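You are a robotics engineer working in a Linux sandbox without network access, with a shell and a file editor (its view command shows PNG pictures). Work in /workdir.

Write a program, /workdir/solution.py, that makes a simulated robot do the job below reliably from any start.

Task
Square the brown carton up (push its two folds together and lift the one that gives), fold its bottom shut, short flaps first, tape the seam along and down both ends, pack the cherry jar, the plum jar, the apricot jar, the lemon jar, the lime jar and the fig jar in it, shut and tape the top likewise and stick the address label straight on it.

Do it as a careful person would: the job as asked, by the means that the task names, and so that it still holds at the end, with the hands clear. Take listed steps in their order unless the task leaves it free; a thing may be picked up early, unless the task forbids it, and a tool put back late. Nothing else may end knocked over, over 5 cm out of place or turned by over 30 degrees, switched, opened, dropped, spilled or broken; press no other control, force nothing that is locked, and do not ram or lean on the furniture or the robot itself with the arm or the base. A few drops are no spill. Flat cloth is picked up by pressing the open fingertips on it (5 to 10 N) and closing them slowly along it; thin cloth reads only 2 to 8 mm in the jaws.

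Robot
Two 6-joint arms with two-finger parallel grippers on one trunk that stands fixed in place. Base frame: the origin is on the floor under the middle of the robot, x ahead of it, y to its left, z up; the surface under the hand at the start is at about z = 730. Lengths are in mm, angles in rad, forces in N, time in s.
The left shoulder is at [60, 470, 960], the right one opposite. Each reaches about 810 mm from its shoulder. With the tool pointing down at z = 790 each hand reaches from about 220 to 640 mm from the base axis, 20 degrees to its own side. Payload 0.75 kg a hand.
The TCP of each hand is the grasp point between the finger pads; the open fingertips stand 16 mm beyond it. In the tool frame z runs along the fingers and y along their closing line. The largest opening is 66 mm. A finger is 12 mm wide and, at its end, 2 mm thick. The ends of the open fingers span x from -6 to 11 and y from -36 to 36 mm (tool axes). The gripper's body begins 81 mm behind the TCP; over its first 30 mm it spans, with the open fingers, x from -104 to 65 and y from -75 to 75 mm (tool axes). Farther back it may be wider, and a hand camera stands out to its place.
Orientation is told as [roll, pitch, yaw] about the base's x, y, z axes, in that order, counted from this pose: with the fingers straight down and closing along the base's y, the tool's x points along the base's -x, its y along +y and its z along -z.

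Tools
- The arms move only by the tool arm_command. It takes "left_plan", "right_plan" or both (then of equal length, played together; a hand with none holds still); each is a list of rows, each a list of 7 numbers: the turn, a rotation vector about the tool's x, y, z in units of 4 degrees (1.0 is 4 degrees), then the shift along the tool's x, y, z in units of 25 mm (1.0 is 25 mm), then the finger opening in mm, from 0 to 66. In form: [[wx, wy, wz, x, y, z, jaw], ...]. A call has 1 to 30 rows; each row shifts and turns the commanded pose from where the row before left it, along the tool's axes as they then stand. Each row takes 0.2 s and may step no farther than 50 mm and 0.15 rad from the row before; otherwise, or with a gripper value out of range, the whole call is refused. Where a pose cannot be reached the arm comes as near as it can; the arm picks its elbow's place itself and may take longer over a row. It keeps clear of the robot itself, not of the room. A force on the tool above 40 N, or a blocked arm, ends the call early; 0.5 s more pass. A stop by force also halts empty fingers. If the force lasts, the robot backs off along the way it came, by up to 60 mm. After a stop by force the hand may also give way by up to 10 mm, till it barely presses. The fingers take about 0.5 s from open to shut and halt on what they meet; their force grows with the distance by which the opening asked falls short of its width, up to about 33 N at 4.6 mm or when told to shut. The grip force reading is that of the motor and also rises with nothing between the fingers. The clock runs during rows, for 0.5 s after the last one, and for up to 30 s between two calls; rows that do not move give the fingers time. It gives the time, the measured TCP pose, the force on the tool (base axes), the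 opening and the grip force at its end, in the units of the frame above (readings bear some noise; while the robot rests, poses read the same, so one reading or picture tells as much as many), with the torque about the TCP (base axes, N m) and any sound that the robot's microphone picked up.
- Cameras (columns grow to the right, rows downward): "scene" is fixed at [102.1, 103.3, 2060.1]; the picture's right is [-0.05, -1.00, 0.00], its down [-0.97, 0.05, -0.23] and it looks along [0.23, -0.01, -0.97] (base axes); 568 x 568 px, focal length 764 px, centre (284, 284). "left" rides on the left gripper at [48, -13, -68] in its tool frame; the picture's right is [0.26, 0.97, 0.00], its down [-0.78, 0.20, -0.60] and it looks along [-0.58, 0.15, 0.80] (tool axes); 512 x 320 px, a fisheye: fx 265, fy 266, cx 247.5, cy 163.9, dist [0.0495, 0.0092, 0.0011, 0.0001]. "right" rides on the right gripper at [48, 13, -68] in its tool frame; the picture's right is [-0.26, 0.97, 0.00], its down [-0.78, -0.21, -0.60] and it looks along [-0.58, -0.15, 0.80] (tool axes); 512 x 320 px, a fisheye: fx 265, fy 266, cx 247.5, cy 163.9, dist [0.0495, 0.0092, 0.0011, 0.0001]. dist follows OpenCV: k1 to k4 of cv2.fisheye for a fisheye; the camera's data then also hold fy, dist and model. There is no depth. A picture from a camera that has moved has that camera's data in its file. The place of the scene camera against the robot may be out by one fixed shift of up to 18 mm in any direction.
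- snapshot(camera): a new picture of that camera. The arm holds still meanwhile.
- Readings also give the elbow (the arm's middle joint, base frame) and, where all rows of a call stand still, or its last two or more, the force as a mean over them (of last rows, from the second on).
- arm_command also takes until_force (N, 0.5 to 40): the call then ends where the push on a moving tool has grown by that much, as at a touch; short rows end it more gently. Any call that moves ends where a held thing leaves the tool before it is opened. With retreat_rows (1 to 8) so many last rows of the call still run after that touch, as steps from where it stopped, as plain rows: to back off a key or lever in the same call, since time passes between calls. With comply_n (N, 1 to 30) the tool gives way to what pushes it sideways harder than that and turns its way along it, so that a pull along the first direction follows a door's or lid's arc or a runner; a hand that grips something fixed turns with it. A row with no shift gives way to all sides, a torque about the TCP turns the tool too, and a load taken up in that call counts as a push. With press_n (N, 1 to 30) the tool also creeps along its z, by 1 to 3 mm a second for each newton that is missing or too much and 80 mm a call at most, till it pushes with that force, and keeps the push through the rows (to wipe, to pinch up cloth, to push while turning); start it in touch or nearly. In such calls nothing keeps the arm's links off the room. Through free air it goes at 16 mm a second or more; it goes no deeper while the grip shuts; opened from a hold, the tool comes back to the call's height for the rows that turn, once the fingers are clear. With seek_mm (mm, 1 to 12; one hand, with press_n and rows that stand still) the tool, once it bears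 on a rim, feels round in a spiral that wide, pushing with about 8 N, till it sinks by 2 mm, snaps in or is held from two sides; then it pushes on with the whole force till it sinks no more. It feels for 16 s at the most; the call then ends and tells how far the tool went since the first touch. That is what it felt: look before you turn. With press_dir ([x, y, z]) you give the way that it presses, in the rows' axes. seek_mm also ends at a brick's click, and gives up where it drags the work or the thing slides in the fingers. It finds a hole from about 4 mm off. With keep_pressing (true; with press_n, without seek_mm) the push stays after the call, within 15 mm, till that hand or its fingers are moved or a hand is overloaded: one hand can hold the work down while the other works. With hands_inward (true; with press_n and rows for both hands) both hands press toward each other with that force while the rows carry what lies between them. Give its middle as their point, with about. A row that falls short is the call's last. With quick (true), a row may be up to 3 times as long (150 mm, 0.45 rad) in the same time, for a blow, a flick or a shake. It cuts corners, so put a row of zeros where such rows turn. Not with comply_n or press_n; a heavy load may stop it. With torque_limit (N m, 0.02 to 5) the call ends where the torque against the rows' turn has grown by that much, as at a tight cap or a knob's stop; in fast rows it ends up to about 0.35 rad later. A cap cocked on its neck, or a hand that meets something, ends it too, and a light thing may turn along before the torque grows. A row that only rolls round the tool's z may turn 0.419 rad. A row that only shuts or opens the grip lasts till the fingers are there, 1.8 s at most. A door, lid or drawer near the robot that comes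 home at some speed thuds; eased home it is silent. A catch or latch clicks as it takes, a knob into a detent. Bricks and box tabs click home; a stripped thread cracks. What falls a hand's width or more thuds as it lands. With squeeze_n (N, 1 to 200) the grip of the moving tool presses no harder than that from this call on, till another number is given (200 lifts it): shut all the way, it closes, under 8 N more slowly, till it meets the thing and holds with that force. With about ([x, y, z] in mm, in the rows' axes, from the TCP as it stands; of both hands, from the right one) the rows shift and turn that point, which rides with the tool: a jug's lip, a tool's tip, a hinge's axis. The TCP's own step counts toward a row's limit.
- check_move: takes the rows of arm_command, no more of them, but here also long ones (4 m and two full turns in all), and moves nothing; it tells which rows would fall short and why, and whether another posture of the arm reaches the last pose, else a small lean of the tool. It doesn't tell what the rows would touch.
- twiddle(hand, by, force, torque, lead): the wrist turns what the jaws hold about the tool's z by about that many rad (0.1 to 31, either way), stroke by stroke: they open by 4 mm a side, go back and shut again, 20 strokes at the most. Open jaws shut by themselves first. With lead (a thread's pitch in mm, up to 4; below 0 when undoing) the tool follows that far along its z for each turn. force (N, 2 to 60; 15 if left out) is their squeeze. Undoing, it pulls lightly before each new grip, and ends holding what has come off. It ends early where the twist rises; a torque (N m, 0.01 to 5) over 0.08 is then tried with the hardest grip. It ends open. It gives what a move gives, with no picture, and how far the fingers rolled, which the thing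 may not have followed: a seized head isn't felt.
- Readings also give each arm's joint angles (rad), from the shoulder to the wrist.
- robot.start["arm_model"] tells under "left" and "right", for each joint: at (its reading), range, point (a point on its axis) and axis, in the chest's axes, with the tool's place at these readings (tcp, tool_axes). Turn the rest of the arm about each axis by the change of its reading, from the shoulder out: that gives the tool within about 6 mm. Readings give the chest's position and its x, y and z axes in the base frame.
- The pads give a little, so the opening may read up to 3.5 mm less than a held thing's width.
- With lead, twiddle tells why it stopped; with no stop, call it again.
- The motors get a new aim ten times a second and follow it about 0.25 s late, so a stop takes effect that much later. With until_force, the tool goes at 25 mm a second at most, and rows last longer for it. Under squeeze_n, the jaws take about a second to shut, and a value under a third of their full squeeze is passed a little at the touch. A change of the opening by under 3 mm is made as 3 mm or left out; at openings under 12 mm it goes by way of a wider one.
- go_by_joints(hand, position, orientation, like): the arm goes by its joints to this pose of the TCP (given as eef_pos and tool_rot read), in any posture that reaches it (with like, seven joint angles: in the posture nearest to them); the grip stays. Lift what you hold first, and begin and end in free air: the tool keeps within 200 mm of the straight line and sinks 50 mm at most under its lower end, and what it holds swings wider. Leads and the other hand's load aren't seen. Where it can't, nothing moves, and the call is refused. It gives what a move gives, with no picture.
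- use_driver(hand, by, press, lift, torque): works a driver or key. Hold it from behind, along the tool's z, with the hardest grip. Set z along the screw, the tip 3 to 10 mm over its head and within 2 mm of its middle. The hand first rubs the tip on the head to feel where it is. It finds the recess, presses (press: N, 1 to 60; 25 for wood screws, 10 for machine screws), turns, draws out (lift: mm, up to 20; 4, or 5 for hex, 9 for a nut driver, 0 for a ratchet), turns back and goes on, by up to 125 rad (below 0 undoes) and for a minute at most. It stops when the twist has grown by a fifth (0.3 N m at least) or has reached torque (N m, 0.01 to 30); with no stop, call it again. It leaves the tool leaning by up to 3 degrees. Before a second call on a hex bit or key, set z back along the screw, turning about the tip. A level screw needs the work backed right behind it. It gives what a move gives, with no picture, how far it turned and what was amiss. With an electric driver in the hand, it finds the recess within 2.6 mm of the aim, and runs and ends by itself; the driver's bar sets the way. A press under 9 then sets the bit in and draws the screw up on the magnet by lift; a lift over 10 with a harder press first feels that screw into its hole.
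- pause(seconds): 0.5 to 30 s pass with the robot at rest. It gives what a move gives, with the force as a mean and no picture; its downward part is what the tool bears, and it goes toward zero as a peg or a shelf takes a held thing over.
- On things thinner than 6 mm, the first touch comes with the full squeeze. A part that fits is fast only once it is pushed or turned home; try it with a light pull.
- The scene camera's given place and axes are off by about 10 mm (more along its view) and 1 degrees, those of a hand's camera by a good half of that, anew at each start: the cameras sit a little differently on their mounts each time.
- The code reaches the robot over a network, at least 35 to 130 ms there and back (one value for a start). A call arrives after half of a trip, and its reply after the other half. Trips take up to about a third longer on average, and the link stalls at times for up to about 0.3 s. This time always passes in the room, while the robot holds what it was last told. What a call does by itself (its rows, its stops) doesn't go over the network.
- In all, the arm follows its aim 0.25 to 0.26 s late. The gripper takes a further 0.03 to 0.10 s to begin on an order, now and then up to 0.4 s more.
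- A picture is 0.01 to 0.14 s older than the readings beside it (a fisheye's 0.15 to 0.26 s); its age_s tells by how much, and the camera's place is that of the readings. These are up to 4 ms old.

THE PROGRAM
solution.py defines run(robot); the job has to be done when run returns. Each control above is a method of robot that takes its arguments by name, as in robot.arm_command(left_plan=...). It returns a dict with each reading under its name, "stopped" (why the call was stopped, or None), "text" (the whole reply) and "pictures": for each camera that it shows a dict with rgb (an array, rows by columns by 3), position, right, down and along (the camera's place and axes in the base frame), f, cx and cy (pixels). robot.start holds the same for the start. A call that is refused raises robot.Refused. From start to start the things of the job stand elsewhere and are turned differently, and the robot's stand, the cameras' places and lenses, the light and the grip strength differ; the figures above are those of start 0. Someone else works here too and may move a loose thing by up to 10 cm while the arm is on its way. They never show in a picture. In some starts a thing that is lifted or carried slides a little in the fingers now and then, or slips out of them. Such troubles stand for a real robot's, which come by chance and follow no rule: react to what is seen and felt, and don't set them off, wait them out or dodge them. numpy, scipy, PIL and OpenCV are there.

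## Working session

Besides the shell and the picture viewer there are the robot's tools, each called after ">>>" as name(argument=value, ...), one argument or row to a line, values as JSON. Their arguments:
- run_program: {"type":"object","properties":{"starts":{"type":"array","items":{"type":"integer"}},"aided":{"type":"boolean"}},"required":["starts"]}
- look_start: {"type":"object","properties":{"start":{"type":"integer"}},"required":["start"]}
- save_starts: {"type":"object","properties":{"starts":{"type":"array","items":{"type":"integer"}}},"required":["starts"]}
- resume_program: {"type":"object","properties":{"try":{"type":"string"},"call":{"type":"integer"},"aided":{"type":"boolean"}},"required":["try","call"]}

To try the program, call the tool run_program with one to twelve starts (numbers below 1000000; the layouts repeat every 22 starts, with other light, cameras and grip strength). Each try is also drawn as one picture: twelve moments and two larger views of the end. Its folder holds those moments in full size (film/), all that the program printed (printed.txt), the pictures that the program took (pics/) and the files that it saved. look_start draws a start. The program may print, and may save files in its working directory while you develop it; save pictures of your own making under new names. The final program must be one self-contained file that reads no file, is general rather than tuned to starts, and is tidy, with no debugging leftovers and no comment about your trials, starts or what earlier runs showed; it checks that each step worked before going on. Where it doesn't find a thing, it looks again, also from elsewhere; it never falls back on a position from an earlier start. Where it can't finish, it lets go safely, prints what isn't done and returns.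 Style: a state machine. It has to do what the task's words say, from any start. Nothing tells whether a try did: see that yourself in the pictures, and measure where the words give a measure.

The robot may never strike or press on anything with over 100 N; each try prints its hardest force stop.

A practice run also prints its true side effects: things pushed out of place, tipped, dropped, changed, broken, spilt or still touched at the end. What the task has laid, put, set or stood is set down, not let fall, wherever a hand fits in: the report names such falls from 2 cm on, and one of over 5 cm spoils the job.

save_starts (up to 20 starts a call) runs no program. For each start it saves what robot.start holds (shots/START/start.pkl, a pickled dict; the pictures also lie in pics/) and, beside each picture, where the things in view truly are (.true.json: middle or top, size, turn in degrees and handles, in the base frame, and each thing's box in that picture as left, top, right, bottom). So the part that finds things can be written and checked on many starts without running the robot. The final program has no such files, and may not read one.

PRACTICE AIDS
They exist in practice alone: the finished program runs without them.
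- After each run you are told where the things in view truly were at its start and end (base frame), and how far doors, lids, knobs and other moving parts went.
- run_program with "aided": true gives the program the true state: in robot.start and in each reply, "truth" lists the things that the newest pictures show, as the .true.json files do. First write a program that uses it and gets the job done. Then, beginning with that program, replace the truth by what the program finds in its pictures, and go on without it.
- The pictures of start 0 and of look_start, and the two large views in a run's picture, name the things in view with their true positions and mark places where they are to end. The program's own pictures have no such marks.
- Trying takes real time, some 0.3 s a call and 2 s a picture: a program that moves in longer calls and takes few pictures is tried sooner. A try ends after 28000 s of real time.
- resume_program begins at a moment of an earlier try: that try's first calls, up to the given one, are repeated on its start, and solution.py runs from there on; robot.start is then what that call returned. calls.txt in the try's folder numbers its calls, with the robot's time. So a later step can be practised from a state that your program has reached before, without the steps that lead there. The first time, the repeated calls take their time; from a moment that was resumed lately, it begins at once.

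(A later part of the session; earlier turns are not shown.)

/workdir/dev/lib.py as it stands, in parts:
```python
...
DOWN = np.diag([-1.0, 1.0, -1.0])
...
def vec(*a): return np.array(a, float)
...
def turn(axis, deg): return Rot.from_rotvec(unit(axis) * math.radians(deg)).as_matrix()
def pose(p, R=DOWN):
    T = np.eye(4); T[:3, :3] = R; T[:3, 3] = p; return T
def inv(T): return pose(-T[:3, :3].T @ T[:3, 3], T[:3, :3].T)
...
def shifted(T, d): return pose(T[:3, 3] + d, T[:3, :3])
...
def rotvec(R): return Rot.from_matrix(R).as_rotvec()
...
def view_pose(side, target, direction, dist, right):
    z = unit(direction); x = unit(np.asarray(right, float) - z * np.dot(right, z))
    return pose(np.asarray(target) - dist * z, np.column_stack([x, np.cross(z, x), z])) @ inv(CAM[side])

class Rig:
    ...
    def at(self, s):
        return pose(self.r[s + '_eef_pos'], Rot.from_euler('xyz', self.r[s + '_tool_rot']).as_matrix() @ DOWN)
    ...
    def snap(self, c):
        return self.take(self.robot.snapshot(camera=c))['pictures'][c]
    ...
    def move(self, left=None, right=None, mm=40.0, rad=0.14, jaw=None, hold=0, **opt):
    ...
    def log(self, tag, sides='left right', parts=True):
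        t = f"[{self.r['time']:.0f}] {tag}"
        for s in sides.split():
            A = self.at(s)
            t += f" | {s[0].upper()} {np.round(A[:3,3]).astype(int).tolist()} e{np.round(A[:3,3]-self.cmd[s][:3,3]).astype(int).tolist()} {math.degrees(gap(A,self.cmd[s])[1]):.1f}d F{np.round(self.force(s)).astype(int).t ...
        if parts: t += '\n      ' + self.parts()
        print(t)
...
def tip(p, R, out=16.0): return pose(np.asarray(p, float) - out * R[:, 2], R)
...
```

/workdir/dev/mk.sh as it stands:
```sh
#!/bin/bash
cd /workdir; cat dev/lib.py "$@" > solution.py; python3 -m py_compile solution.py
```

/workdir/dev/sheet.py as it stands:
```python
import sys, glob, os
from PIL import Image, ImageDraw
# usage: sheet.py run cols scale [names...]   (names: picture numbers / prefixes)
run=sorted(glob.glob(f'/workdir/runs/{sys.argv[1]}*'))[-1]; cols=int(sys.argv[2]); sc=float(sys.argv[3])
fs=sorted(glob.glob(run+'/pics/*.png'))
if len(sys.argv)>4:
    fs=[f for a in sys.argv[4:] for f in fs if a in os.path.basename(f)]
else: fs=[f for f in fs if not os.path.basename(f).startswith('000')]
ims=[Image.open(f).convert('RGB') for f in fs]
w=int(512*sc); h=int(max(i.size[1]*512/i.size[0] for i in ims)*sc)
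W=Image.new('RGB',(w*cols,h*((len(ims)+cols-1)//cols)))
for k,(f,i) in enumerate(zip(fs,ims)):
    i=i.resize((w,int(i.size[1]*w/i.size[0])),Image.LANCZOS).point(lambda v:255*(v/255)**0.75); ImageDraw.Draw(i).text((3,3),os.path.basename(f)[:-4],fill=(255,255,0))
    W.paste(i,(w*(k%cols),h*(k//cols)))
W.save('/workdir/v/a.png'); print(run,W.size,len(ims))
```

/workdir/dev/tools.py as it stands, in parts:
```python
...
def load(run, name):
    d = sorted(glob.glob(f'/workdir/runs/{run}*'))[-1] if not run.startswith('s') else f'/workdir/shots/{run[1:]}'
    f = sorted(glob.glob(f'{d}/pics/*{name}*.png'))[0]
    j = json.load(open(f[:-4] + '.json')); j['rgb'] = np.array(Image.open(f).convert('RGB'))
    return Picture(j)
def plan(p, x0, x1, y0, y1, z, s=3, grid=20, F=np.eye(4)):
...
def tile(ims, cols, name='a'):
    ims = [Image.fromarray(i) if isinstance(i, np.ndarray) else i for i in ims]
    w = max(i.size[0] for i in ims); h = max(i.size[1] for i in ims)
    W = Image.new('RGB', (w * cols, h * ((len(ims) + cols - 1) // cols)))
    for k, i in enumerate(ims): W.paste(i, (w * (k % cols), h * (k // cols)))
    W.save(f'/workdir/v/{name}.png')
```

View /workdir/v/a.png

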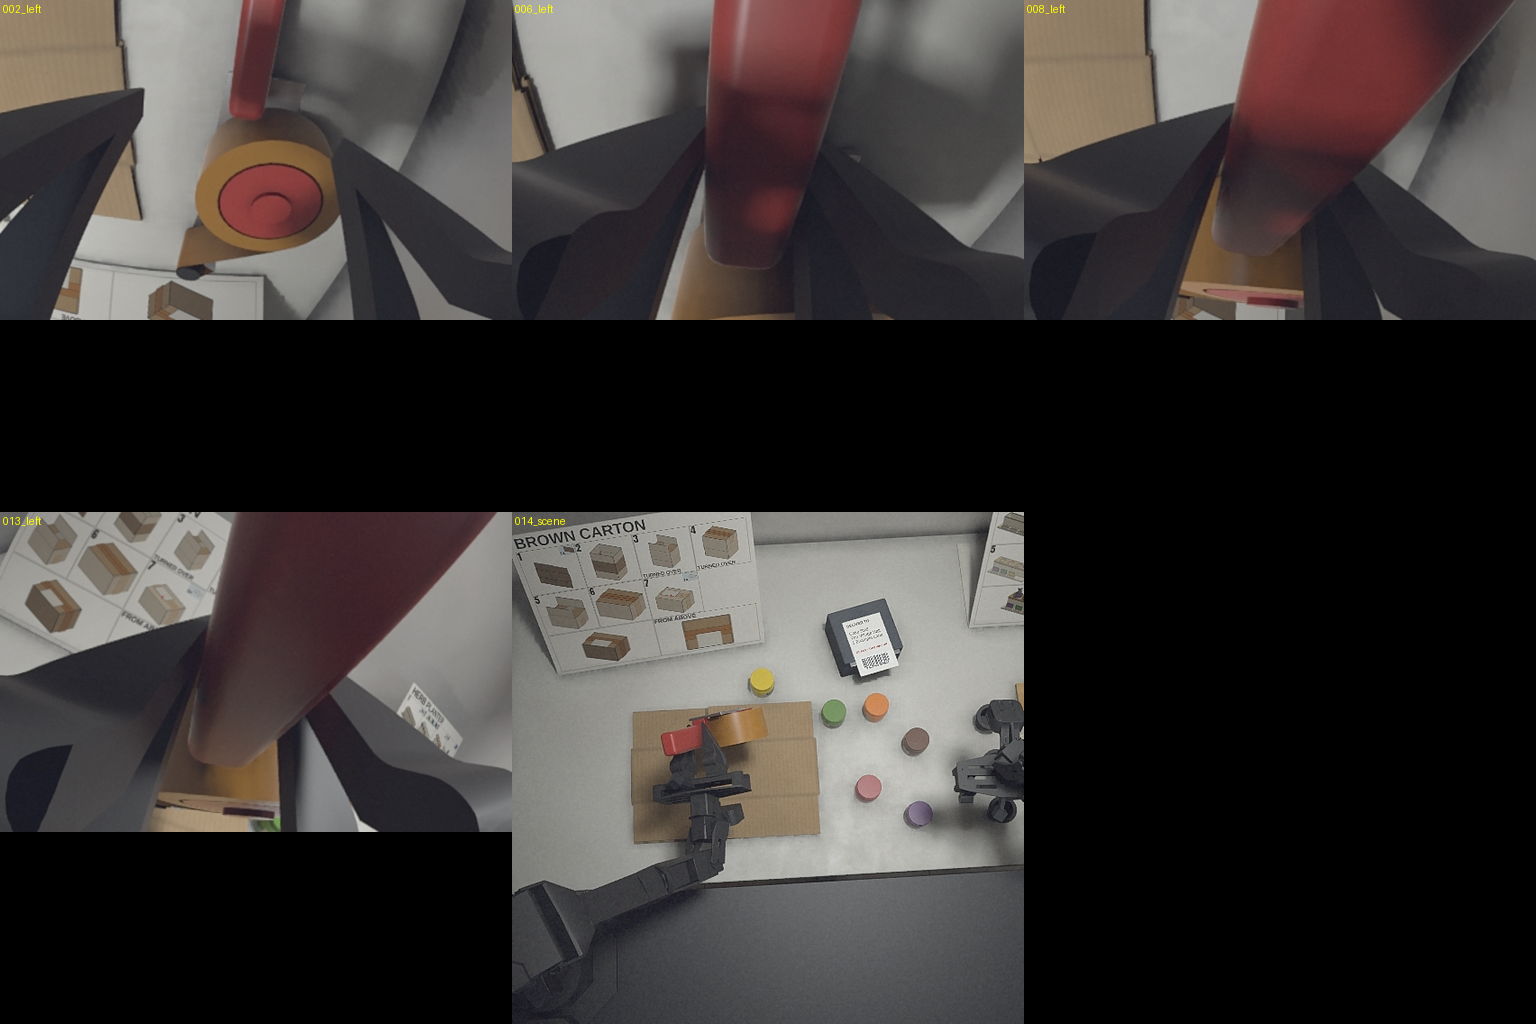

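```bash
cd /workdir; cat > dev/gun.py <<'EOF'
from scipy.optimize import least_squares
ROLLER = vec(141.5, -50.5, 0)
def gun_true(t, guess):
    c = np.array(t['centre']); h = np.array(t['handles'][0])
    def res(w):
        R = guess @ Rot.from_rotvec(w).as_matrix()
        yaw = math.radians(t['yaw'])
        return [*(R @ vec(-93.4, -18.3, 0) - (h - c)), 100 * (math.acos(np.clip(R[2, 2], -1, 1)) - math.radians(t['tilt'])), 100 * (R[1, 0] * math.cos(yaw) - R[0, 0] * math.sin(yaw)), *(w * 0.5)]
    R = guess @ Rot.from_rotvec(least_squares(res, np.full(3, 1e-3)).x).as_matrix()
    return pose(c + R @ ROLLER, R)
def gun_up(h, t=Y):
    h = math.radians(h); x = -(t * math.cos(h) + Z * math.sin(h)); z = np.cross(Z, t)
    return np.column_stack([x, np.cross(z, x), z])
def gunlog(g, tag, sides='left', parts=False):
    g.log(tag, sides, parts=parts)
    t = g.truth.get('red tape gun')
    if t:
        G = gun_true(t, g.at('left')[:3, :3] @ DOWN); H = inv(g.at('left')) @ G; g.G = G; g.H = H
        print('      roller', np.round(G[:3, 3]).astype(int).tolist(), 'h %.0f' % math.degrees(math.atan2(-G[2, 0], -G[1, 0])), 'axis', np.round(G[:3, 2], 2).tolist(), 'in tool', np.round(H[:3, 3]).astype(int).tolist(), np.round(np.degrees(rotvec(H[:3, :3] @ DOWN))).astype(int).tolist(), 'M', g.r['left_moment'])
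def gun_to(g, G, **kw):
    return g.move(left=G @ inv(g.H), **kw)
EOF
cat > dev/e4.py <<'EOF'
def run(robot):
    g = Rig(robot); g.snap('scene'); gunlog(g, 'start')
    RR = turn(X, 40) @ DOWN
    g.move(right=tip([300, 15, 830], RR), jaw=0)
    g.move(right=tip([300, 15, 715], RR), mm=20)
    gun_to(g, pose([430, 130, 790], gun_up(70)), mm=20, rad=0.1, hold=2); gunlog(g, 'above', 'left right')
    gun_to(g, pose([430, 130, 770], gun_up(70)), mm=10, rad=0.1, hold=2); gunlog(g, 'above')
    T = g.cmd['left']
    for dz in (12, 20, 28, 36):
        g.move(left=shifted(T, -dz * Z), mm=5, hold=2); gunlog(g, f'down{dz}')
    g.snap('scene')
    T = g.cmd['left']
    for dy in (15, 30, 60, 100, 140):
        g.move(left=shifted(T, dy * Y), mm=8, hold=2); gunlog(g, f'pull{dy}', parts=True)
    g.snap('scene')
    T = g.cmd['left']
    for dz in (40, 80):
        g.move(left=shifted(T, dz * Z), mm=8, hold=2); gunlog(g, f'up{dz}', parts=True)
    g.snap('scene')
    g.move(right=view_pose('right', vec(430, 200, 760), vec(0.4, 1, -0.6), 230, -X), jaw=66); g.snap('right')
EOF
dev/mk.sh dev/gun.py dev/e4.py
```

```text
(no output)
```

>>> resume_program(
  try="008_start0",
  call=12,
  aided=true,
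)

```text
start 0: the program ran to its end; ended at 52 s after 21 calls; force stops 0; side effects: pc gun is still touched; picture: runs/009_start0/film.png
truly, at the start (base frame, mm): cherry jar middle [352.0, -91.0, 753.0], turned 42.0 degrees; brown carton inside top [357.0, 255.0, 808.0], turned -90.0 degrees; plum jar middle [296.0, -181.0, 753.0], turned 144.0 degrees; apricot jar middle [512.0, -121.0, 753.0], turned -179.0 degrees; lemon jar middle [577.0, 97.0, 753.0], turned -28.0 degrees; lime jar middle [504.0, -38.0, 753.0], turned -81.0 degrees; fig jar middle [438.0, -191.0, 753.0], turned 176.0 degrees; address label middle [624.0, -114.0, 805.0], turned -76.0 degrees; brown carton back wall middle [406.0, 105.0, 741.0], turned to 178.0 degrees (shut 90.0, open 0.0); brown carton back bottom flap middle [312.0, 105.0, 741.0], turned to 0.0 degrees (shut 90.0, open 0.0); brown carton right wall middle [406.0, 75.0, 734.0], turned to 2.0 degrees (shut 90.0, open 0.0); brown carton right bottom flap middle [316.0, 75.0, 734.0], turned to -0.0 degrees (shut 90.0, open 0.0); brown carton back top flap middle [500.0, 105.0, 741.0], turned to 0.0 degrees (shut 90.0, open 0.0); brown carton left wall middle [407.0, 285.0, 738.0], turned to 2.0 degrees (shut 90.0, open 0.0); brown carton front bottom flap middle [313.0, 255.0, 732.0], turned to 0.0 degrees (shut 90.0, open 0.0); brown carton left bottom flap middle [317.0, 285.0, 738.0], turned to 0.0 degrees (shut 90.0, open 0.0)
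truly, at the end (base frame, mm): cherry jar middle [358.0, -86.0, 753.0], turned 35.0 degrees; brown carton inside top [349.0, 253.0, 808.0], turned -81.0 degrees; plum jar middle [296.0, -181.0, 753.0], turned 144.0 degrees; apricot jar middle [512.0, -121.0, 753.0], turned -179.0 degrees; lemon jar middle [582.0, 99.0, 753.0], turned -30.0 degrees; lime jar middle [504.0, -38.0, 753.0], turned -81.0 degrees; fig jar middle [438.0, -191.0, 753.0], turned 176.0 degrees; address label middle [624.0, -114.0, 805.0], turned -76.0 degrees; red tape gun middle [425.0, 272.0, 959.0], turned -96.0 degrees; brown carton back wall middle [422.0, 114.0, 741.0], turned to 178.0 degrees (shut 90.0, open 0.0); brown carton back bottom flap middle [330.0, 98.0, 741.0], turned to 0.4 degrees (shut 90.0, open 0.0); brown carton back top flap middle [515.0, 129.0, 741.0], turned to -0.0 degrees (shut 90.0, open 0.0); brown carton front bottom flap middle [305.0, 246.0, 732.0], turned to 0.0 degrees (shut 90.0, open 0.0); brown carton left wall middle [393.0, 291.0, 738.0], turned to 2.0 degrees (shut 90.0, open 0.0); brown carton left bottom flap middle [304.0, 276.0, 738.0], turned to 0.0 degrees (shut 90.0, open 0.0); brown carton front top flap middle [490.0, 277.0, 732.0], turned to -0.0 degrees (shut 90.0, open 0.0)
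truly, parts that move: brown carton back wall turns from 90 (shut) to 0 (open) degrees: 178 at the start, 178 to 178 on the way, 178 at the end; brown carton back bottom flap turns from 90 (shut) to 0 (open) degrees: 0 at the start, 0 to 0.4 on the way, 0.4 at the end; brown carton right wall turns from 90 (shut) to 0 (open) degrees: 2 at the start, 2 to 2 on the way, 2 at the end; brown carton right bottom flap turns from 90 (shut) to 0 (open) degrees: -0 at the start, -0 to -0 on the way, -0 at the end; brown carton back top flap turns from 90 (shut) to 0 (open) degrees: 0 at the start, 0 to 0 on the way, -0 at the end; brown carton left wall turns from 90 (shut) to 0 (open) degrees: 2 at the start, 2 to 2 on the way, 2 at the end; brown carton front bottom flap turns from 90 (shut) to 0 (open) degrees: 0 at the start, 0 to 0 on the way, 0 at the end; brown carton left bottom flap turns from 90 (shut) to 0 (open) degrees: 0 at the start, 0 to 0 on the way, 0 at the end
M [0.2, 0.17, -0.09]
[32] down20 | L [432, 159, 953] e[0, -2, 12] 1.4d F[1, -1, -1] g22
      roller [434, 124, 763] h 69 axis [-1.0, 0.01, -0.02] in tool [-171, -61, 67] [0, 21, 8] M [0.19, 0.17, -0.05]
[34] down28 | L [432, 159, 945] e[0, -3, 12] 1.4d F[1, -1, -1] g22
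      roller [434, 123, 755] h 69 axis [-1.0, 0.01, -0.02] in tool [-171, -60, 67] [0, 21, 8] M [0.16, 0.18, -0.07]
[35] down36 | L [433, 158, 943] e[1, -3, 18] 2.5d F[0, 1, 4] g22
      roller [435, 120, 754] h 68 axis [-1.0, -0.01, -0.02] in tool [-171, -60, 65] [1, 21, 7] M [-0.06, 0.39, -0.1]
[36] pull15 | L [434, 169, 940] e[2, -8, 16] 3.8d F[3, -6, 4] g22
      ft=-0 gun[433, 136, 903]y-88t91 inside[364, 257, 812]y-91t k=178 kb=0 kt=0 l=2 r=2 rb=0
      roller [436, 124, 753] h 66 axis [-1.0, 0.01, -0.02] in tool [-172, -58, 64] [0, 20, 7] M [-0.57, 0.03, 0.11]
[38] pull30 | L [434, 184, 940] e[2, -8, 16] 4.0d F[3, -6, 4] g22
      ft=-0 gun[433, 150, 903]y-88t91 inside[364, 257, 812]y-91t k=178 kb=0 kt=0 l=2 r=2 rb=0
      roller [436, 136, 753] h 65 axis [-1.0, 0.01, -0.02] in tool [-173, -57, 64] [0, 20, 7] M [-0.6, -0.02, 0.13]
[40] pull60 | L [433, 214, 941] e[1, -8, 16] 4.2d F[3, -5, 4] g22
      gun[432, 180, 904]y-89t91 inside[364, 257, 812]y-91t k=178 kb=0 kt=0 l=2 lt=0 r=2 rb=0
      roller [434, 166, 754] h 65 axis [-1.0, 0.01, -0.02] in tool [-172, -57, 63] [-1, 20, 7] M [-0.68, 0.02, 0.15]
[42] pull100 | L [436, 253, 941] e[4, -8, 17] 4.7d F[3, -5, 5] g22
      gun[434, 219, 905]y-89t90 inside[364, 257, 812]y-91t k=178 kb=0 kt=0 l=2 lt=0 r=2 rb=0
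      roller [434, 203, 756] h 64 axis [-1.0, -0.0, -0.0] in tool [-174, -55, 60] [0, 19, 6] M [-0.74, -0.08, 0.08]
[44] pull140 | L [436, 294, 941] e[4, -7, 17] 4.7d F[3, -5, 5] g22
      gun[435, 260, 906]y-89t90 inside[364, 257, 812]y-91t k=178 kb=0 kt=0 l=2 lt=0 r=2 rb=0
      roller [435, 244, 757] h 64 axis [-1.0, -0.02, 0.0] in tool [-173, -54, 60] [1, 20, 6] M [-0.72, -0.09, 0.14]
[46] up40 | L [429, 302, 955] e[-3, 0, -9] 1.1d F[0, -1, -10] g22
      gun[425, 271, 916]y-97t88 inside[364, 258, 812]y-91t k=178 kb=0 kt=0 l=2 lt=0 r=2 rb=-0
      roller [420, 269, 766] h 69 axis [-1.0, 0.02, 0.04] in tool [-172, -58, 62] [-1, 20, 7] M [0.19, -0.17, 0.02]
[48] up80 | L [428, 304, 995] e[-4, 2, -9] 1.1d F[0, -1, -9] g22
      fb=0 gun[424, 272, 957]y-97t88 inside[364, 258, 812]y-91t k=178 kb=0 kt=0 l=2 r=2 rb=-0
      roller [419, 269, 807] h 69 axis [-1.0, 0.03, 0.04] in tool [-173, -56, 61] [-1, 20, 7] M [0.24, -0.16, 0.04]
```

```bash
cd /workdir; python3 dev/sheet.py 0 3 1.1; ls runs/009_start0/pics/*.png | xargs -n1 basename | tr '\n' ' '; cat runs/009_start0/calls.txt | head -3
```

```text
/workdir/runs/009_start0 (1689, 1126) 5
017_scene.png 028_scene.png 035_scene.png 038_scene.png 040_right.png 1 2.4 s arm_command
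2 2.5 s snapshot
3 4.4 s arm_command
```

View /workdir/v/a.png

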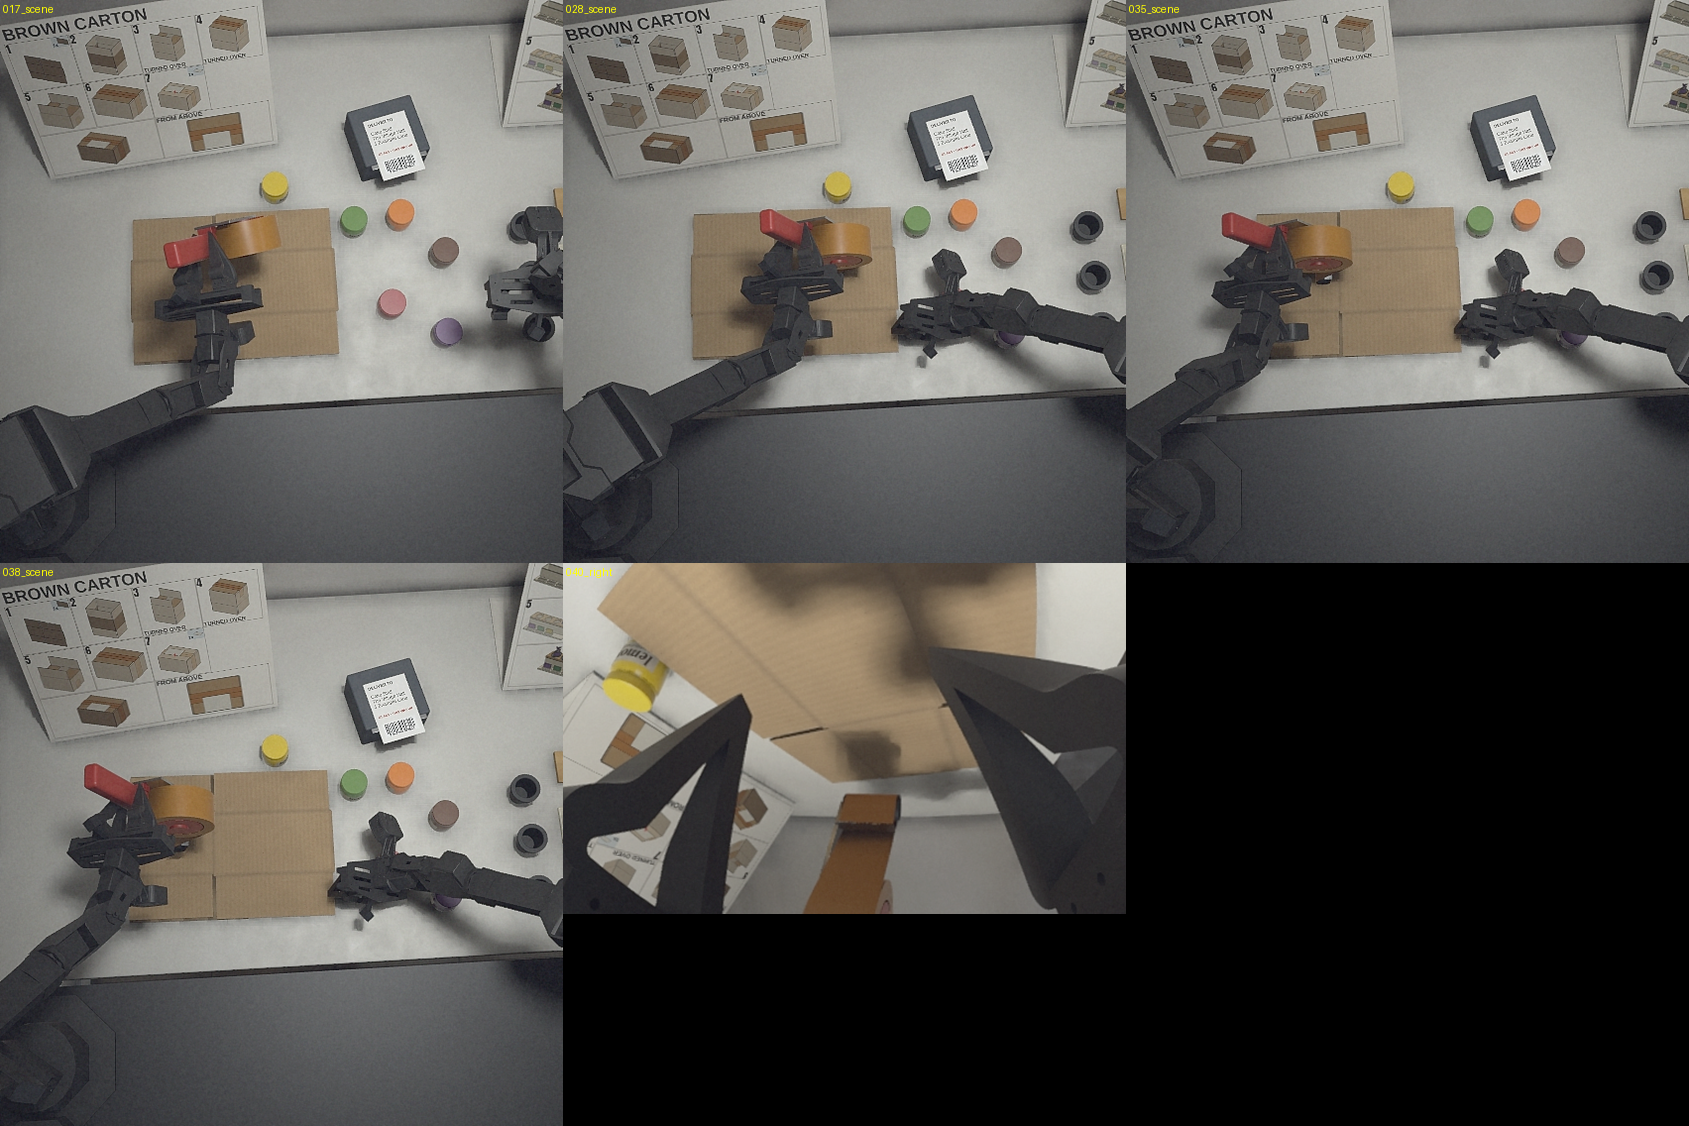

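```bash
cd /workdir; cat > dev/e4.py <<'EOF'
def run(robot):
    g = Rig(robot); g.snap('scene'); gunlog(g, 'start')
    V = view_pose('right', vec(430, 150, 770), vec(0.8, 1, -0.5), 240, -X)
    g.move(right=pose(V[:3,3]+80*Z, V[:3,:3]), jaw=66); g.move(right=V)
    def test(x, y, h, depth, pull):
        gun_to(g, pose([x, y, 800], gun_up(h)), mm=25, rad=0.12, hold=1); gunlog(g, f'above h{h}')
        gun_to(g, pose([x, y, 775], gun_up(h)), mm=15, rad=0.1, hold=1)
        g.move(left=shifted(g.cmd['left'], -(20 + depth) * Z), mm=8, hold=3); gunlog(g, f'down')
        g.move(left=shifted(g.cmd['left'], pull * Y), mm=6, hold=2); gunlog(g, f'pull', parts=True); g.snap('right')
        g.move(left=shifted(g.cmd['left'], (depth + 50) * Z), mm=12, hold=1); gunlog(g, f'up', parts=True); g.snap('right')
    test(430, 130, 80, 45, 60)
    test(430, 150, 35, 30, 60)
    test(430, 170, 125, 30, 60)
    g.snap('scene')
EOF
dev/mk.sh dev/gun.py dev/e4.py
```

```text
(no output)
```

>>> resume_program(
  try="008_start0",
  call=12,
  aided=true,
)

```text
start 0: the program ran to its end; ended at 57 s after 25 calls; force stops 0; side effects: pc gun is still touched; picture: runs/010_start0/film.png
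truly, at the start (base frame, mm): cherry jar middle [352.0, -91.0, 753.0], turned 42.0 degrees; brown carton inside top [357.0, 255.0, 808.0], turned -90.0 degrees; plum jar middle [296.0, -181.0, 753.0], turned 144.0 degrees; apricot jar middle [512.0, -121.0, 753.0], turned -179.0 degrees; lemon jar middle [577.0, 97.0, 753.0], turned -28.0 degrees; lime jar middle [504.0, -38.0, 753.0], turned -81.0 degrees; fig jar middle [438.0, -191.0, 753.0], turned 176.0 degrees; address label middle [624.0, -114.0, 805.0], turned -76.0 degrees; brown carton back wall middle [406.0, 105.0, 741.0], turned to 178.0 degrees (shut 90.0, open 0.0); brown carton back bottom flap middle [312.0, 105.0, 741.0], turned to 0.0 degrees (shut 90.0, open 0.0); brown carton right wall middle [406.0, 75.0, 734.0], turned to 2.0 degrees (shut 90.0, open 0.0); brown carton right bottom flap middle [316.0, 75.0, 734.0], turned to -0.0 degrees (shut 90.0, open 0.0); brown carton back top flap middle [500.0, 105.0, 741.0], turned to 0.0 degrees (shut 90.0, open 0.0); brown carton left wall middle [407.0, 285.0, 738.0], turned to 2.0 degrees (shut 90.0, open 0.0); brown carton front bottom flap middle [313.0, 255.0, 732.0], turned to 0.0 degrees (shut 90.0, open 0.0); brown carton left bottom flap middle [317.0, 285.0, 738.0], turned to 0.0 degrees (shut 90.0, open 0.0)
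truly, at the end (base frame, mm): cherry jar middle [352.0, -91.0, 753.0], turned 42.0 degrees; brown carton inside top [357.0, 255.0, 808.0], turned -90.0 degrees; plum jar middle [296.0, -181.0, 753.0], turned 144.0 degrees; apricot jar middle [512.0, -121.0, 753.0], turned -179.0 degrees; lemon jar middle [577.0, 97.0, 753.0], turned -28.0 degrees; lime jar middle [504.0, -38.0, 753.0], turned -81.0 degrees; fig jar middle [438.0, -191.0, 753.0], turned 176.0 degrees; address label middle [624.0, -114.0, 805.0], turned -76.0 degrees; red tape gun middle [426.0, 199.0, 933.0], turned 126.0 degrees; brown carton right bottom flap middle [316.0, 75.0, 734.0], turned to 0.0 degrees (shut 90.0, open 0.0); brown carton right wall middle [406.0, 75.0, 734.0], turned to 2.0 degrees (shut 90.0, open 0.0); brown carton back bottom flap middle [312.0, 106.0, 741.0], turned to 0.0 degrees (shut 90.0, open 0.0); brown carton back wall middle [406.0, 105.0, 741.0], turned to 178.0 degrees (shut 90.0, open 0.0); brown carton right top flap middle [496.0, 75.0, 734.0], turned to 0.0 degrees (shut 90.0, open 0.0); brown carton back top flap middle [500.0, 105.0, 741.0], turned to 0.0 degrees (shut 90.0, open 0.0); brown carton front bottom flap middle [313.0, 255.0, 732.0], turned to 0.0 degrees (shut 90.0, open 0.0)
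truly, parts that move: brown carton back wall turns from 90 (shut) to 0 (open) degrees: 178 at the start, 178 to 178 on the way, 178 at the end; brown carton back bottom flap turns from 90 (shut) to 0 (open) degrees: 0 at the start, 0 to 0 on the way, 0 at the end; brown carton right wall turns from 90 (shut) to 0 (open) degrees: 2 at the start, 2 to 2 on the way, 2 at the end; brown carton right bottom flap turns from 90 (shut) to 0 (open) degrees: -0 at the start, -0 to -0 on the way, 0 at the end; brown carton back top flap turns from 90 (shut) to 0 (open) degrees: 0 at the start, 0 to 0 on the way, 0 at the end; brown carton left wall turns from 90 (shut) to 0 (open) degrees: 2 at the start, 2 to 2 on the way, 2 at the end; brown carton front bottom flap turns from 90 (shut) to 0 (open) degrees: 0 at the start, 0 to 0 on the way, 0 at the end; brown carton left bottom flap turns from 90 (shut) to 0 (open) degrees: 0 at the start, 0 to 0 on the way, 0 at the end
 axis [-1.0, -0.02, 0.02] in tool [-173, -59, 65] [-1, 21, 8] M [0.19, -0.1, 0.06]
[38] above h35 | L [433, 282, 938] e[1, -4, 0] 1.7d F[1, 0, 0] g22
      roller [433, 154, 799] h 37 axis [-1.0, -0.01, 0.0] in tool [-167, -59, 68] [0, 22, 8] M [0.41, 0.16, -0.03]
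[42] down | L [433, 280, 869] e[2, -3, 9] 2.6d F[-3, 1, 8] g22
      roller [432, 132, 753] h 28 axis [-1.0, 0.0, 0.0] in tool [-170, -44, 67] [-1, 22, 3] M [-0.81, 0.14, 0.03]
  note: ['left hand out of reach, approached as far as the arm can: row 9 (row 9: joint 4 at its end (1 is at the shoulder); short by 8.0 mm and 0.0 rad)']
[44] pull | L [434, 323, 867] e[0, 0, 0] 0.0d F[3, -3, 3] g22
      ft=0 gun[433, 277, 862]y-91t90 inside[357, 255, 808]y-90t k=178 kb=0 l=2 lt=0 r=2 rb=0
      roller [432, 174, 753] h 27 axis [-1.0, 0.01, 0.0] in tool [-171, -43, 66] [-1, 21, 3] M [-0.94, 0.08, 0.01]
[47] up | L [430, 323, 929] e[-4, 0, -18] 5.1d F[4, -1, -10] g22
      gun[428, 277, 915]y-91t89 inside[357, 255, 808]y-90t k=178 kb=0 kt=0 l=2 r=2 rb=0 rt=0
      roller [425, 193, 790] h 37 axis [-1.0, 0.01, 0.02] in tool [-168, -58, 68] [-1, 22, 8] M [0.26, -0.17, -0.04]
  note: ['left hand out of reach, approached as far as the arm can: row 9 (row 9: the arm would meet the other arm; short by 12.0 mm and 0.07 rad)']
[49] above h125 | L [434, 152, 945] e[0, 0, 0] 0.0d F[0, 9, 16] g22
      roller [435, 188, 755] h 90 axis [-1.0, 0.06, -0.0] in tool [-174, -59, 62] [-3, 19, 8] M [-0.04, 0.4, -0.67]
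  note: ['left hand out of reach, approached as far as the arm can: row 1 (row 1: the arm would meet the other arm; short by 13.0 mm and 0.07 rad)']
  note: ['left hand out of reach, approached as far as the arm can: row 1 (row 1: the arm would meet the other arm; short by 7.0 mm and 0.0 rad)']
[51] down | L [434, 152, 945] e[0, 0, 0] 0.0d F[0, 8, 17] g22
      roller [433, 191, 755] h 91 axis [-1.0, 0.03, 0.01] in tool [-173, -61, 60] [-2, 19, 8] M [0.01, 0.17, -0.68]
[54] pull | L [432, 204, 935] e[-2, -8, -10] 3.7d F[3, -5, 10] g22
      gun[428, 197, 886]y109t87 inside[357, 255, 808]y-90t k=178 kb=0 kt=0 l=2 r=2 rb=0 rt=0
      roller [421, 268, 754] h 99 axis [-1.0, -0.0, 0.05] in tool [-170, -75, 49] [2, 17, 12] M [0.8, -0.36, 0.1]
[56] up | L [430, 211, 983] e[-4, -1, -42] 5.2d F[-1, -1, -9] g22
      fb=0 gun[426, 199, 933]y126t87 inside[357, 255, 808]y-90t k=178 kb=0 kt=0 r=2 rb=0 rt=0
      roller [415, 260, 796] h 94 axis [-1.0, -0.07, 0.05] in tool [-173, -61, 61] [4, 21, 8] M [0.16, -0.17, 0.08]
```

```bash
cd /workdir; python3 dev/sheet.py 0 3 1.0 right; head -24 runs/010*/printed.txt | cut -c1-170
```

```text
/workdir/runs/010_start0 (1536, 640) 6
[22] start | L [401, 200, 1011] e[0, 0, 0] 0.0d F[1, -4, -7] g22
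      roller [464, 170, 830] h 69 axis [-0.94, -0.16, -0.31] in tool [-172, -60, 65] [1, 21, 7] M [0.14, 0.03, 0.12]
[27] above h80 | L [429, 131, 1002] e[-3, 4, 9] 0.9d F[-4, 5, -3] g22
      roller [431, 131, 808] h 80 axis [-1.0, 0.04, -0.02] in tool [-173, -60, 67] [-2, 21, 8] M [0.21, -0.15, 0.09]
  note: ['left hand out of reach, approached as far as the arm can: row 5 (row 5: the arm would meet the other arm; short by 4.0 mm and 0.0 rad)']
[30] down | L [433, 128, 952] e[0, 0, 0] 0.0d F[3, 1, 0] g22
      roller [435, 125, 758] h 78 axis [-1.0, -0.01, -0.02] in tool [-172, -61, 67] [-1, 21, 8] M [-0.06, 0.29, -0.03]
[33] pull | L [433, 183, 949] e[0, -5, -4] 0.9d F[2, -6, 1] g22
      ft=0 gun[432, 159, 903]y-84t91 k=178 kb=0 kt=0 l=2 lt=0 r=2 rb=0
      roller [434, 181, 754] h 79 axis [-1.0, -0.01, -0.02] in tool [-172, -61, 66] [-1, 21, 8] M [-0.05, 0.01, 0.14]
[36] up | L [430, 188, 1025] e[-3, 0, -23] 3.4d F[0, -1, -8] g22
      fb=0 gun[428, 165, 978]y-94t89 inside[357, 255, 808]y-90t k=178 kb=0 kt=0 r=2 rb=0 rt=0
      roller [425, 193, 830] h 81 axis [-1.0, -0.02, 0.02] in tool [-173, -59, 65] [-1, 21, 8] M [0.19, -0.1, 0.06]
[38] above h35 | L [433, 282, 938] e[1, -4, 0] 1.7d F[1, 0, 0] g22
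      roller [433, 154, 799] h 37 axis [-1.0, -0.01, 0.0] in tool [-167, -59, 68] [0, 22, 8] M [0.41, 0.16, -0.03]
[42] down | L [433, 280, 869] e[2, -3, 9] 2.6d F[-3, 1, 8] g22
      roller [432, 132, 753] h 28 axis [-1.0, 0.0, 0.0] in tool [-170, -44, 67] [-1, 22, 3] M [-0.81, 0.14, 0.03]
  note: ['left hand out of reach, approached as far as the arm can: row 9 (row 9: joint 4 at its end (1 is at the shoulder); short by 8.0 mm and 0.0 rad)']
[44] pull | L [434, 323, 867] e[0, 0, 0] 0.0d F[3, -3, 3] g22
      ft=0 gun[433, 277, 862]y-91t90 inside[357, 255, 808]y-90t k=178 kb=0 l=2 lt=0 r=2 rb=0
      roller [432, 174, 753] h 27 axis [-1.0, 0.01, 0.0] in tool [-171, -43, 66] [-1, 21, 3] M [-0.94, 0.08, 0.01]
[47] up | L [430, 323, 929] e[-4, 0, -18] 5.1d F[4, -1, -10] g22
      gun[428, 277, 915]y-91t89 inside[357, 255, 808]y-90t k=178 kb=0 kt=0 l=2 r=2 rb=0 rt=0
      roller [425, 193, 790] h 37 axis [-1.0, 0.01, 0.02] in tool [-168, -58, 68] [-1, 22, 8] M [0.26, -0.17, -0.04]
```

View /workdir/v/a.png

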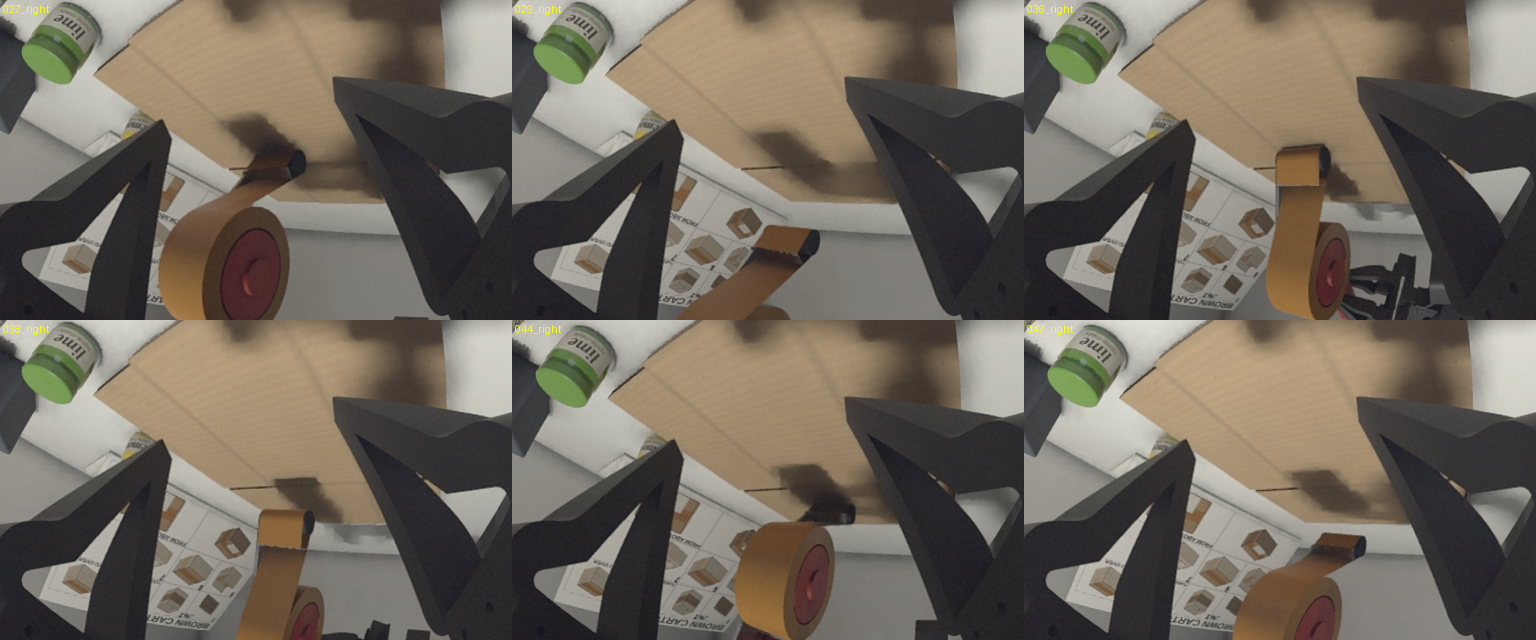

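```bash
cd /workdir; cat > dev/e4.py <<'EOF'
def run(robot):
    g = Rig(robot); g.snap('scene'); gunlog(g, 'start')
    def test(x, y, h, depth, pull, t=Y):
        gun_to(g, pose([x, y, 820], gun_up(h, t)), mm=25, rad=0.12, hold=1); gunlog(g, f'above h{h}')
        gun_to(g, pose([x, y, 775], gun_up(h, t)), mm=15, rad=0.1, hold=1)
        g.move(left=shifted(g.cmd['left'], -(20 + depth) * Z), mm=8, hold=3); gunlog(g, f'down')
        g.move(left=shifted(g.cmd['left'], pull * t), mm=6, hold=2); gunlog(g, f'pull', parts=False); 
        g.move(left=shifted(g.cmd['left'], (depth + 50) * Z), mm=12, hold=1); g.snap('scene')
    test(522, 140, 60, 20, 65)
    test(350, 285, 60, 20, 100, X)
    g.move(left=shifted(g.cmd['left'], 150 * Y), hold=1); g.snap('scene')
EOF
dev/mk.sh dev/gun.py dev/e4.py
```

```text
(no output)
```

>>> resume_program(
  try="008_start0",
  call=12,
  aided=true,
)

```text
start 0: the program ran to its end; ended at 42 s after 15 calls; force stops 0; side effects: pc gun is still touched; picture: runs/011_start0/film.png
truly, at the start (base frame, mm): cherry jar middle [352.0, -91.0, 753.0], turned 42.0 degrees; brown carton inside top [357.0, 255.0, 808.0], turned -90.0 degrees; plum jar middle [296.0, -181.0, 753.0], turned 144.0 degrees; apricot jar middle [512.0, -121.0, 753.0], turned -179.0 degrees; lemon jar middle [577.0, 97.0, 753.0], turned -28.0 degrees; lime jar middle [504.0, -38.0, 753.0], turned -81.0 degrees; fig jar middle [438.0, -191.0, 753.0], turned 176.0 degrees; address label middle [624.0, -114.0, 805.0], turned -76.0 degrees; brown carton back wall middle [406.0, 105.0, 741.0], turned to 178.0 degrees (shut 90.0, open 0.0); brown carton back bottom flap middle [312.0, 105.0, 741.0], turned to 0.0 degrees (shut 90.0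, open 0.0); brown carton right wall middle [406.0, 75.0, 734.0], turned to 2.0 degrees (shut 90.0, open 0.0); brown carton right bottom flap middle [316.0, 75.0, 734.0], turned to -0.0 degrees (shut 90.0, open 0.0); brown carton back top flap middle [500.0, 105.0, 741.0], turned to 0.0 degrees (shut 90.0, open 0.0); brown carton left wall middle [407.0, 285.0, 738.0], turned to 2.0 degrees (shut 90.0, open 0.0); brown carton front bottom flap middle [313.0, 255.0, 732.0], turned to 0.0 degrees (shut 90.0, open 0.0); brown carton left bottom flap middle [317.0, 285.0, 738.0], turned to 0.0 degrees (shut 90.0, open 0.0)
truly, at the end (base frame, mm): cherry jar middle [352.0, -91.0, 753.0], turned 42.0 degrees; brown carton inside top [357.0, 255.0, 809.0], turned -90.0 degrees; plum jar middle [296.0, -181.0, 753.0], turned 144.0 degrees; apricot jar middle [512.0, -121.0, 753.0], turned -179.0 degrees; lemon jar middle [577.0, 97.0, 753.0], turned -28.0 degrees; lime jar middle [504.0, -38.0, 753.0], turned -81.0 degrees; fig jar middle [438.0, -191.0, 753.0], turned 176.0 degrees; address label middle [624.0, -114.0, 805.0], turned -76.0 degrees; red tape gun middle [517.0, 237.0, 977.0], turned -103.0 degrees; growing cup middle [295.0, -335.0, 752.0], turned -90.0 degrees; growing cup middle [385.0, -335.0, 752.0], turned -90.0 degrees; chives name plate middle [280.0, -435.0, 754.0], turned -90.0 degrees; brown carton left top flap middle [497.0, 285.0, 738.0], turned to 0.0 degrees (shut 90.0, open 0.0); growing cup middle [475.0, -335.0, 752.0], turned -90.0 degrees; brown carton front top flap middle [501.0, 255.0, 732.0], turned to 0.0 degrees (shut 90.0, open 0.0); carton leaflet middle [743.0, 306.0, 863.0], turned -84.0 degrees
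truly, parts that move: brown carton back wall turns from 90 (shut) to 0 (open) degrees: 178 at the start, 178 to 178 on the way, 178 at the end; brown carton back bottom flap turns from 90 (shut) to 0 (open) degrees: 0 at the start, 0 to 0 on the way, 0 at the end; brown carton right wall turns from 90 (shut) to 0 (open) degrees: 2 at the start, 2 to 2 on the way, 2 at the end; brown carton right bottom flap turns from 90 (shut) to 0 (open) degrees: -0 at the start, -0 to -0 on the way, -0 at the end; brown carton back top flap turns from 90 (shut) to 0 (open) degrees: 0 at the start, 0 to 0.6 on the way, 0.5 at the end; brown carton left wall turns from 90 (shut) to 0 (open) degrees: 2 at the start, 2 to 2 on the way, 2 at the end; brown carton front bottom flap turns from 90 (shut) to 0 (open) degrees: 0 at the start, 0 to 0 on the way, 0 at the end; brown carton left bottom flap turns from 90 (shut) to 0 (open) degrees: 0 at the start, 0 to 0 on the way, 0 at the end
[22] start | L [401, 200, 1011] e[0, 0, 0] 0.0d F[1, -4, -7] g22
      roller [464, 170, 830] h 69 axis [-0.94, -0.16, -0.31] in tool [-172, -60, 65] [1, 21, 7] M [0.14, 0.03, 0.12]
[23] above h60 | L [520, 204, 1010] e[-3, 0, 7] 0.9d F[-6, 2, -4] g22
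      roller [521, 140, 828] h 60 axis [-1.0, 0.02, -0.02] in tool [-171, -60, 66] [0, 21, 8] M [0.24, -0.16, 0.15]
[27] down | L [524, 200, 932] e[1, -4, 15] 2.1d F[0, 0, 2] g22
      roller [525, 129, 753] h 58 axis [-1.0, 0.01, -0.02] in tool [-170, -59, 66] [0, 21, 7] M [0.01, 0.27, -0.08]
[30] pull | L [526, 263, 927] e[3, -6, 10] 3.8d F[5, -4, 2] g22
      roller [525, 184, 753] h 55 axis [-1.0, 0.0, 0.0] in tool [-171, -55, 64] [0, 20, 6] M [-0.61, 0.2, 0.01]
  note: ['left hand out of reach, approached as far as the arm can: row 3 (row 3: joint 4 at its end (1 is at the shoulder); short by 8.0 mm and 0.105 rad)']
[34] above h60 | L [511, 266, 981] e[0, 0, 0] 0.0d F[5, -3, -7] g22
      roller [493, 202, 802] h 60 axis [-0.98, 0.2, 0.02] in tool [-171, -57, 64] [0, 21, 7] M [0.15, -0.21, 0.02]
  note: ['left hand out of reach, approached as far as the arm can: row 1 (row 1: joint 4 at its end (1 is at the shoulder); short by 6.0 mm and 0.087 rad)']
[37] down | L [509, 265, 959] e[0, -2, 19] 2.1d F[1, 0, 0] g22
      roller [498, 200, 779] h 59 axis [-0.98, 0.19, -0.02] in tool [-171, -57, 65] [0, 21, 7] M [0.32, 0.05, -0.03]
  note: ['left hand out of reach, approached as far as the arm can: row 4 (row 4: joint 4 at its end (1 is at the shoulder); short by 7.0 mm and 0.017 rad)']
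[38] pull | L [522, 263, 956] e[0, 0, 0] 0.0d F[-5, 2, -2] g22
      roller [509, 200, 776] h 60 axis [-0.98, 0.17, -0.0] in tool [-170, -58, 63] [1, 21, 7] M [0.16, -0.21, -0.03]
  note: ['left hand out of reach, approached as far as the arm can: row 1 (row 1: joint 4 at its end (1 is at the shoulder); short by 27.0 mm and 0.017 rad)']
```

```bash
cd /workdir; python3 dev/sheet.py 0 4 0.8 scene
```

```text
/workdir/runs/011_start0 (1636, 409) 4
```

View /workdir/v/a.png

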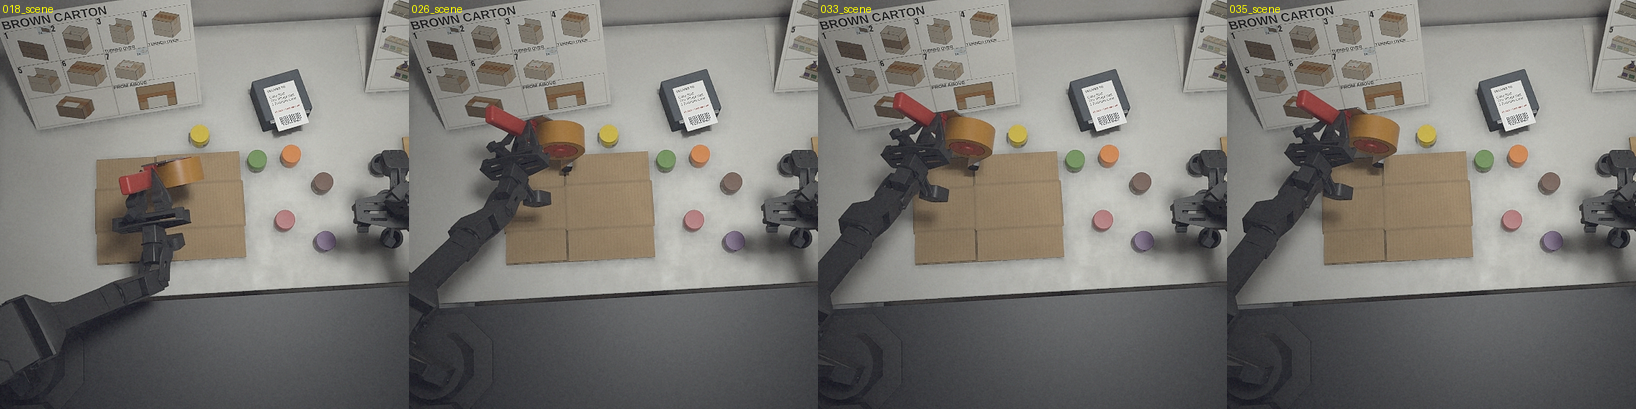

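```bash
cd /workdir/dev; python3 -c "
from tools import *
def up(s,z): return plan(load(s,'scene'),-100,900,-500,750,z,s=0.5,grid=100)
tile([up('s0',730),up('s0',833),up('s21',730),up('s21',833),up('s14',730),up('s14',833),up('s9',730),up('s18',833)],4)"
```

```text
(no output)
```

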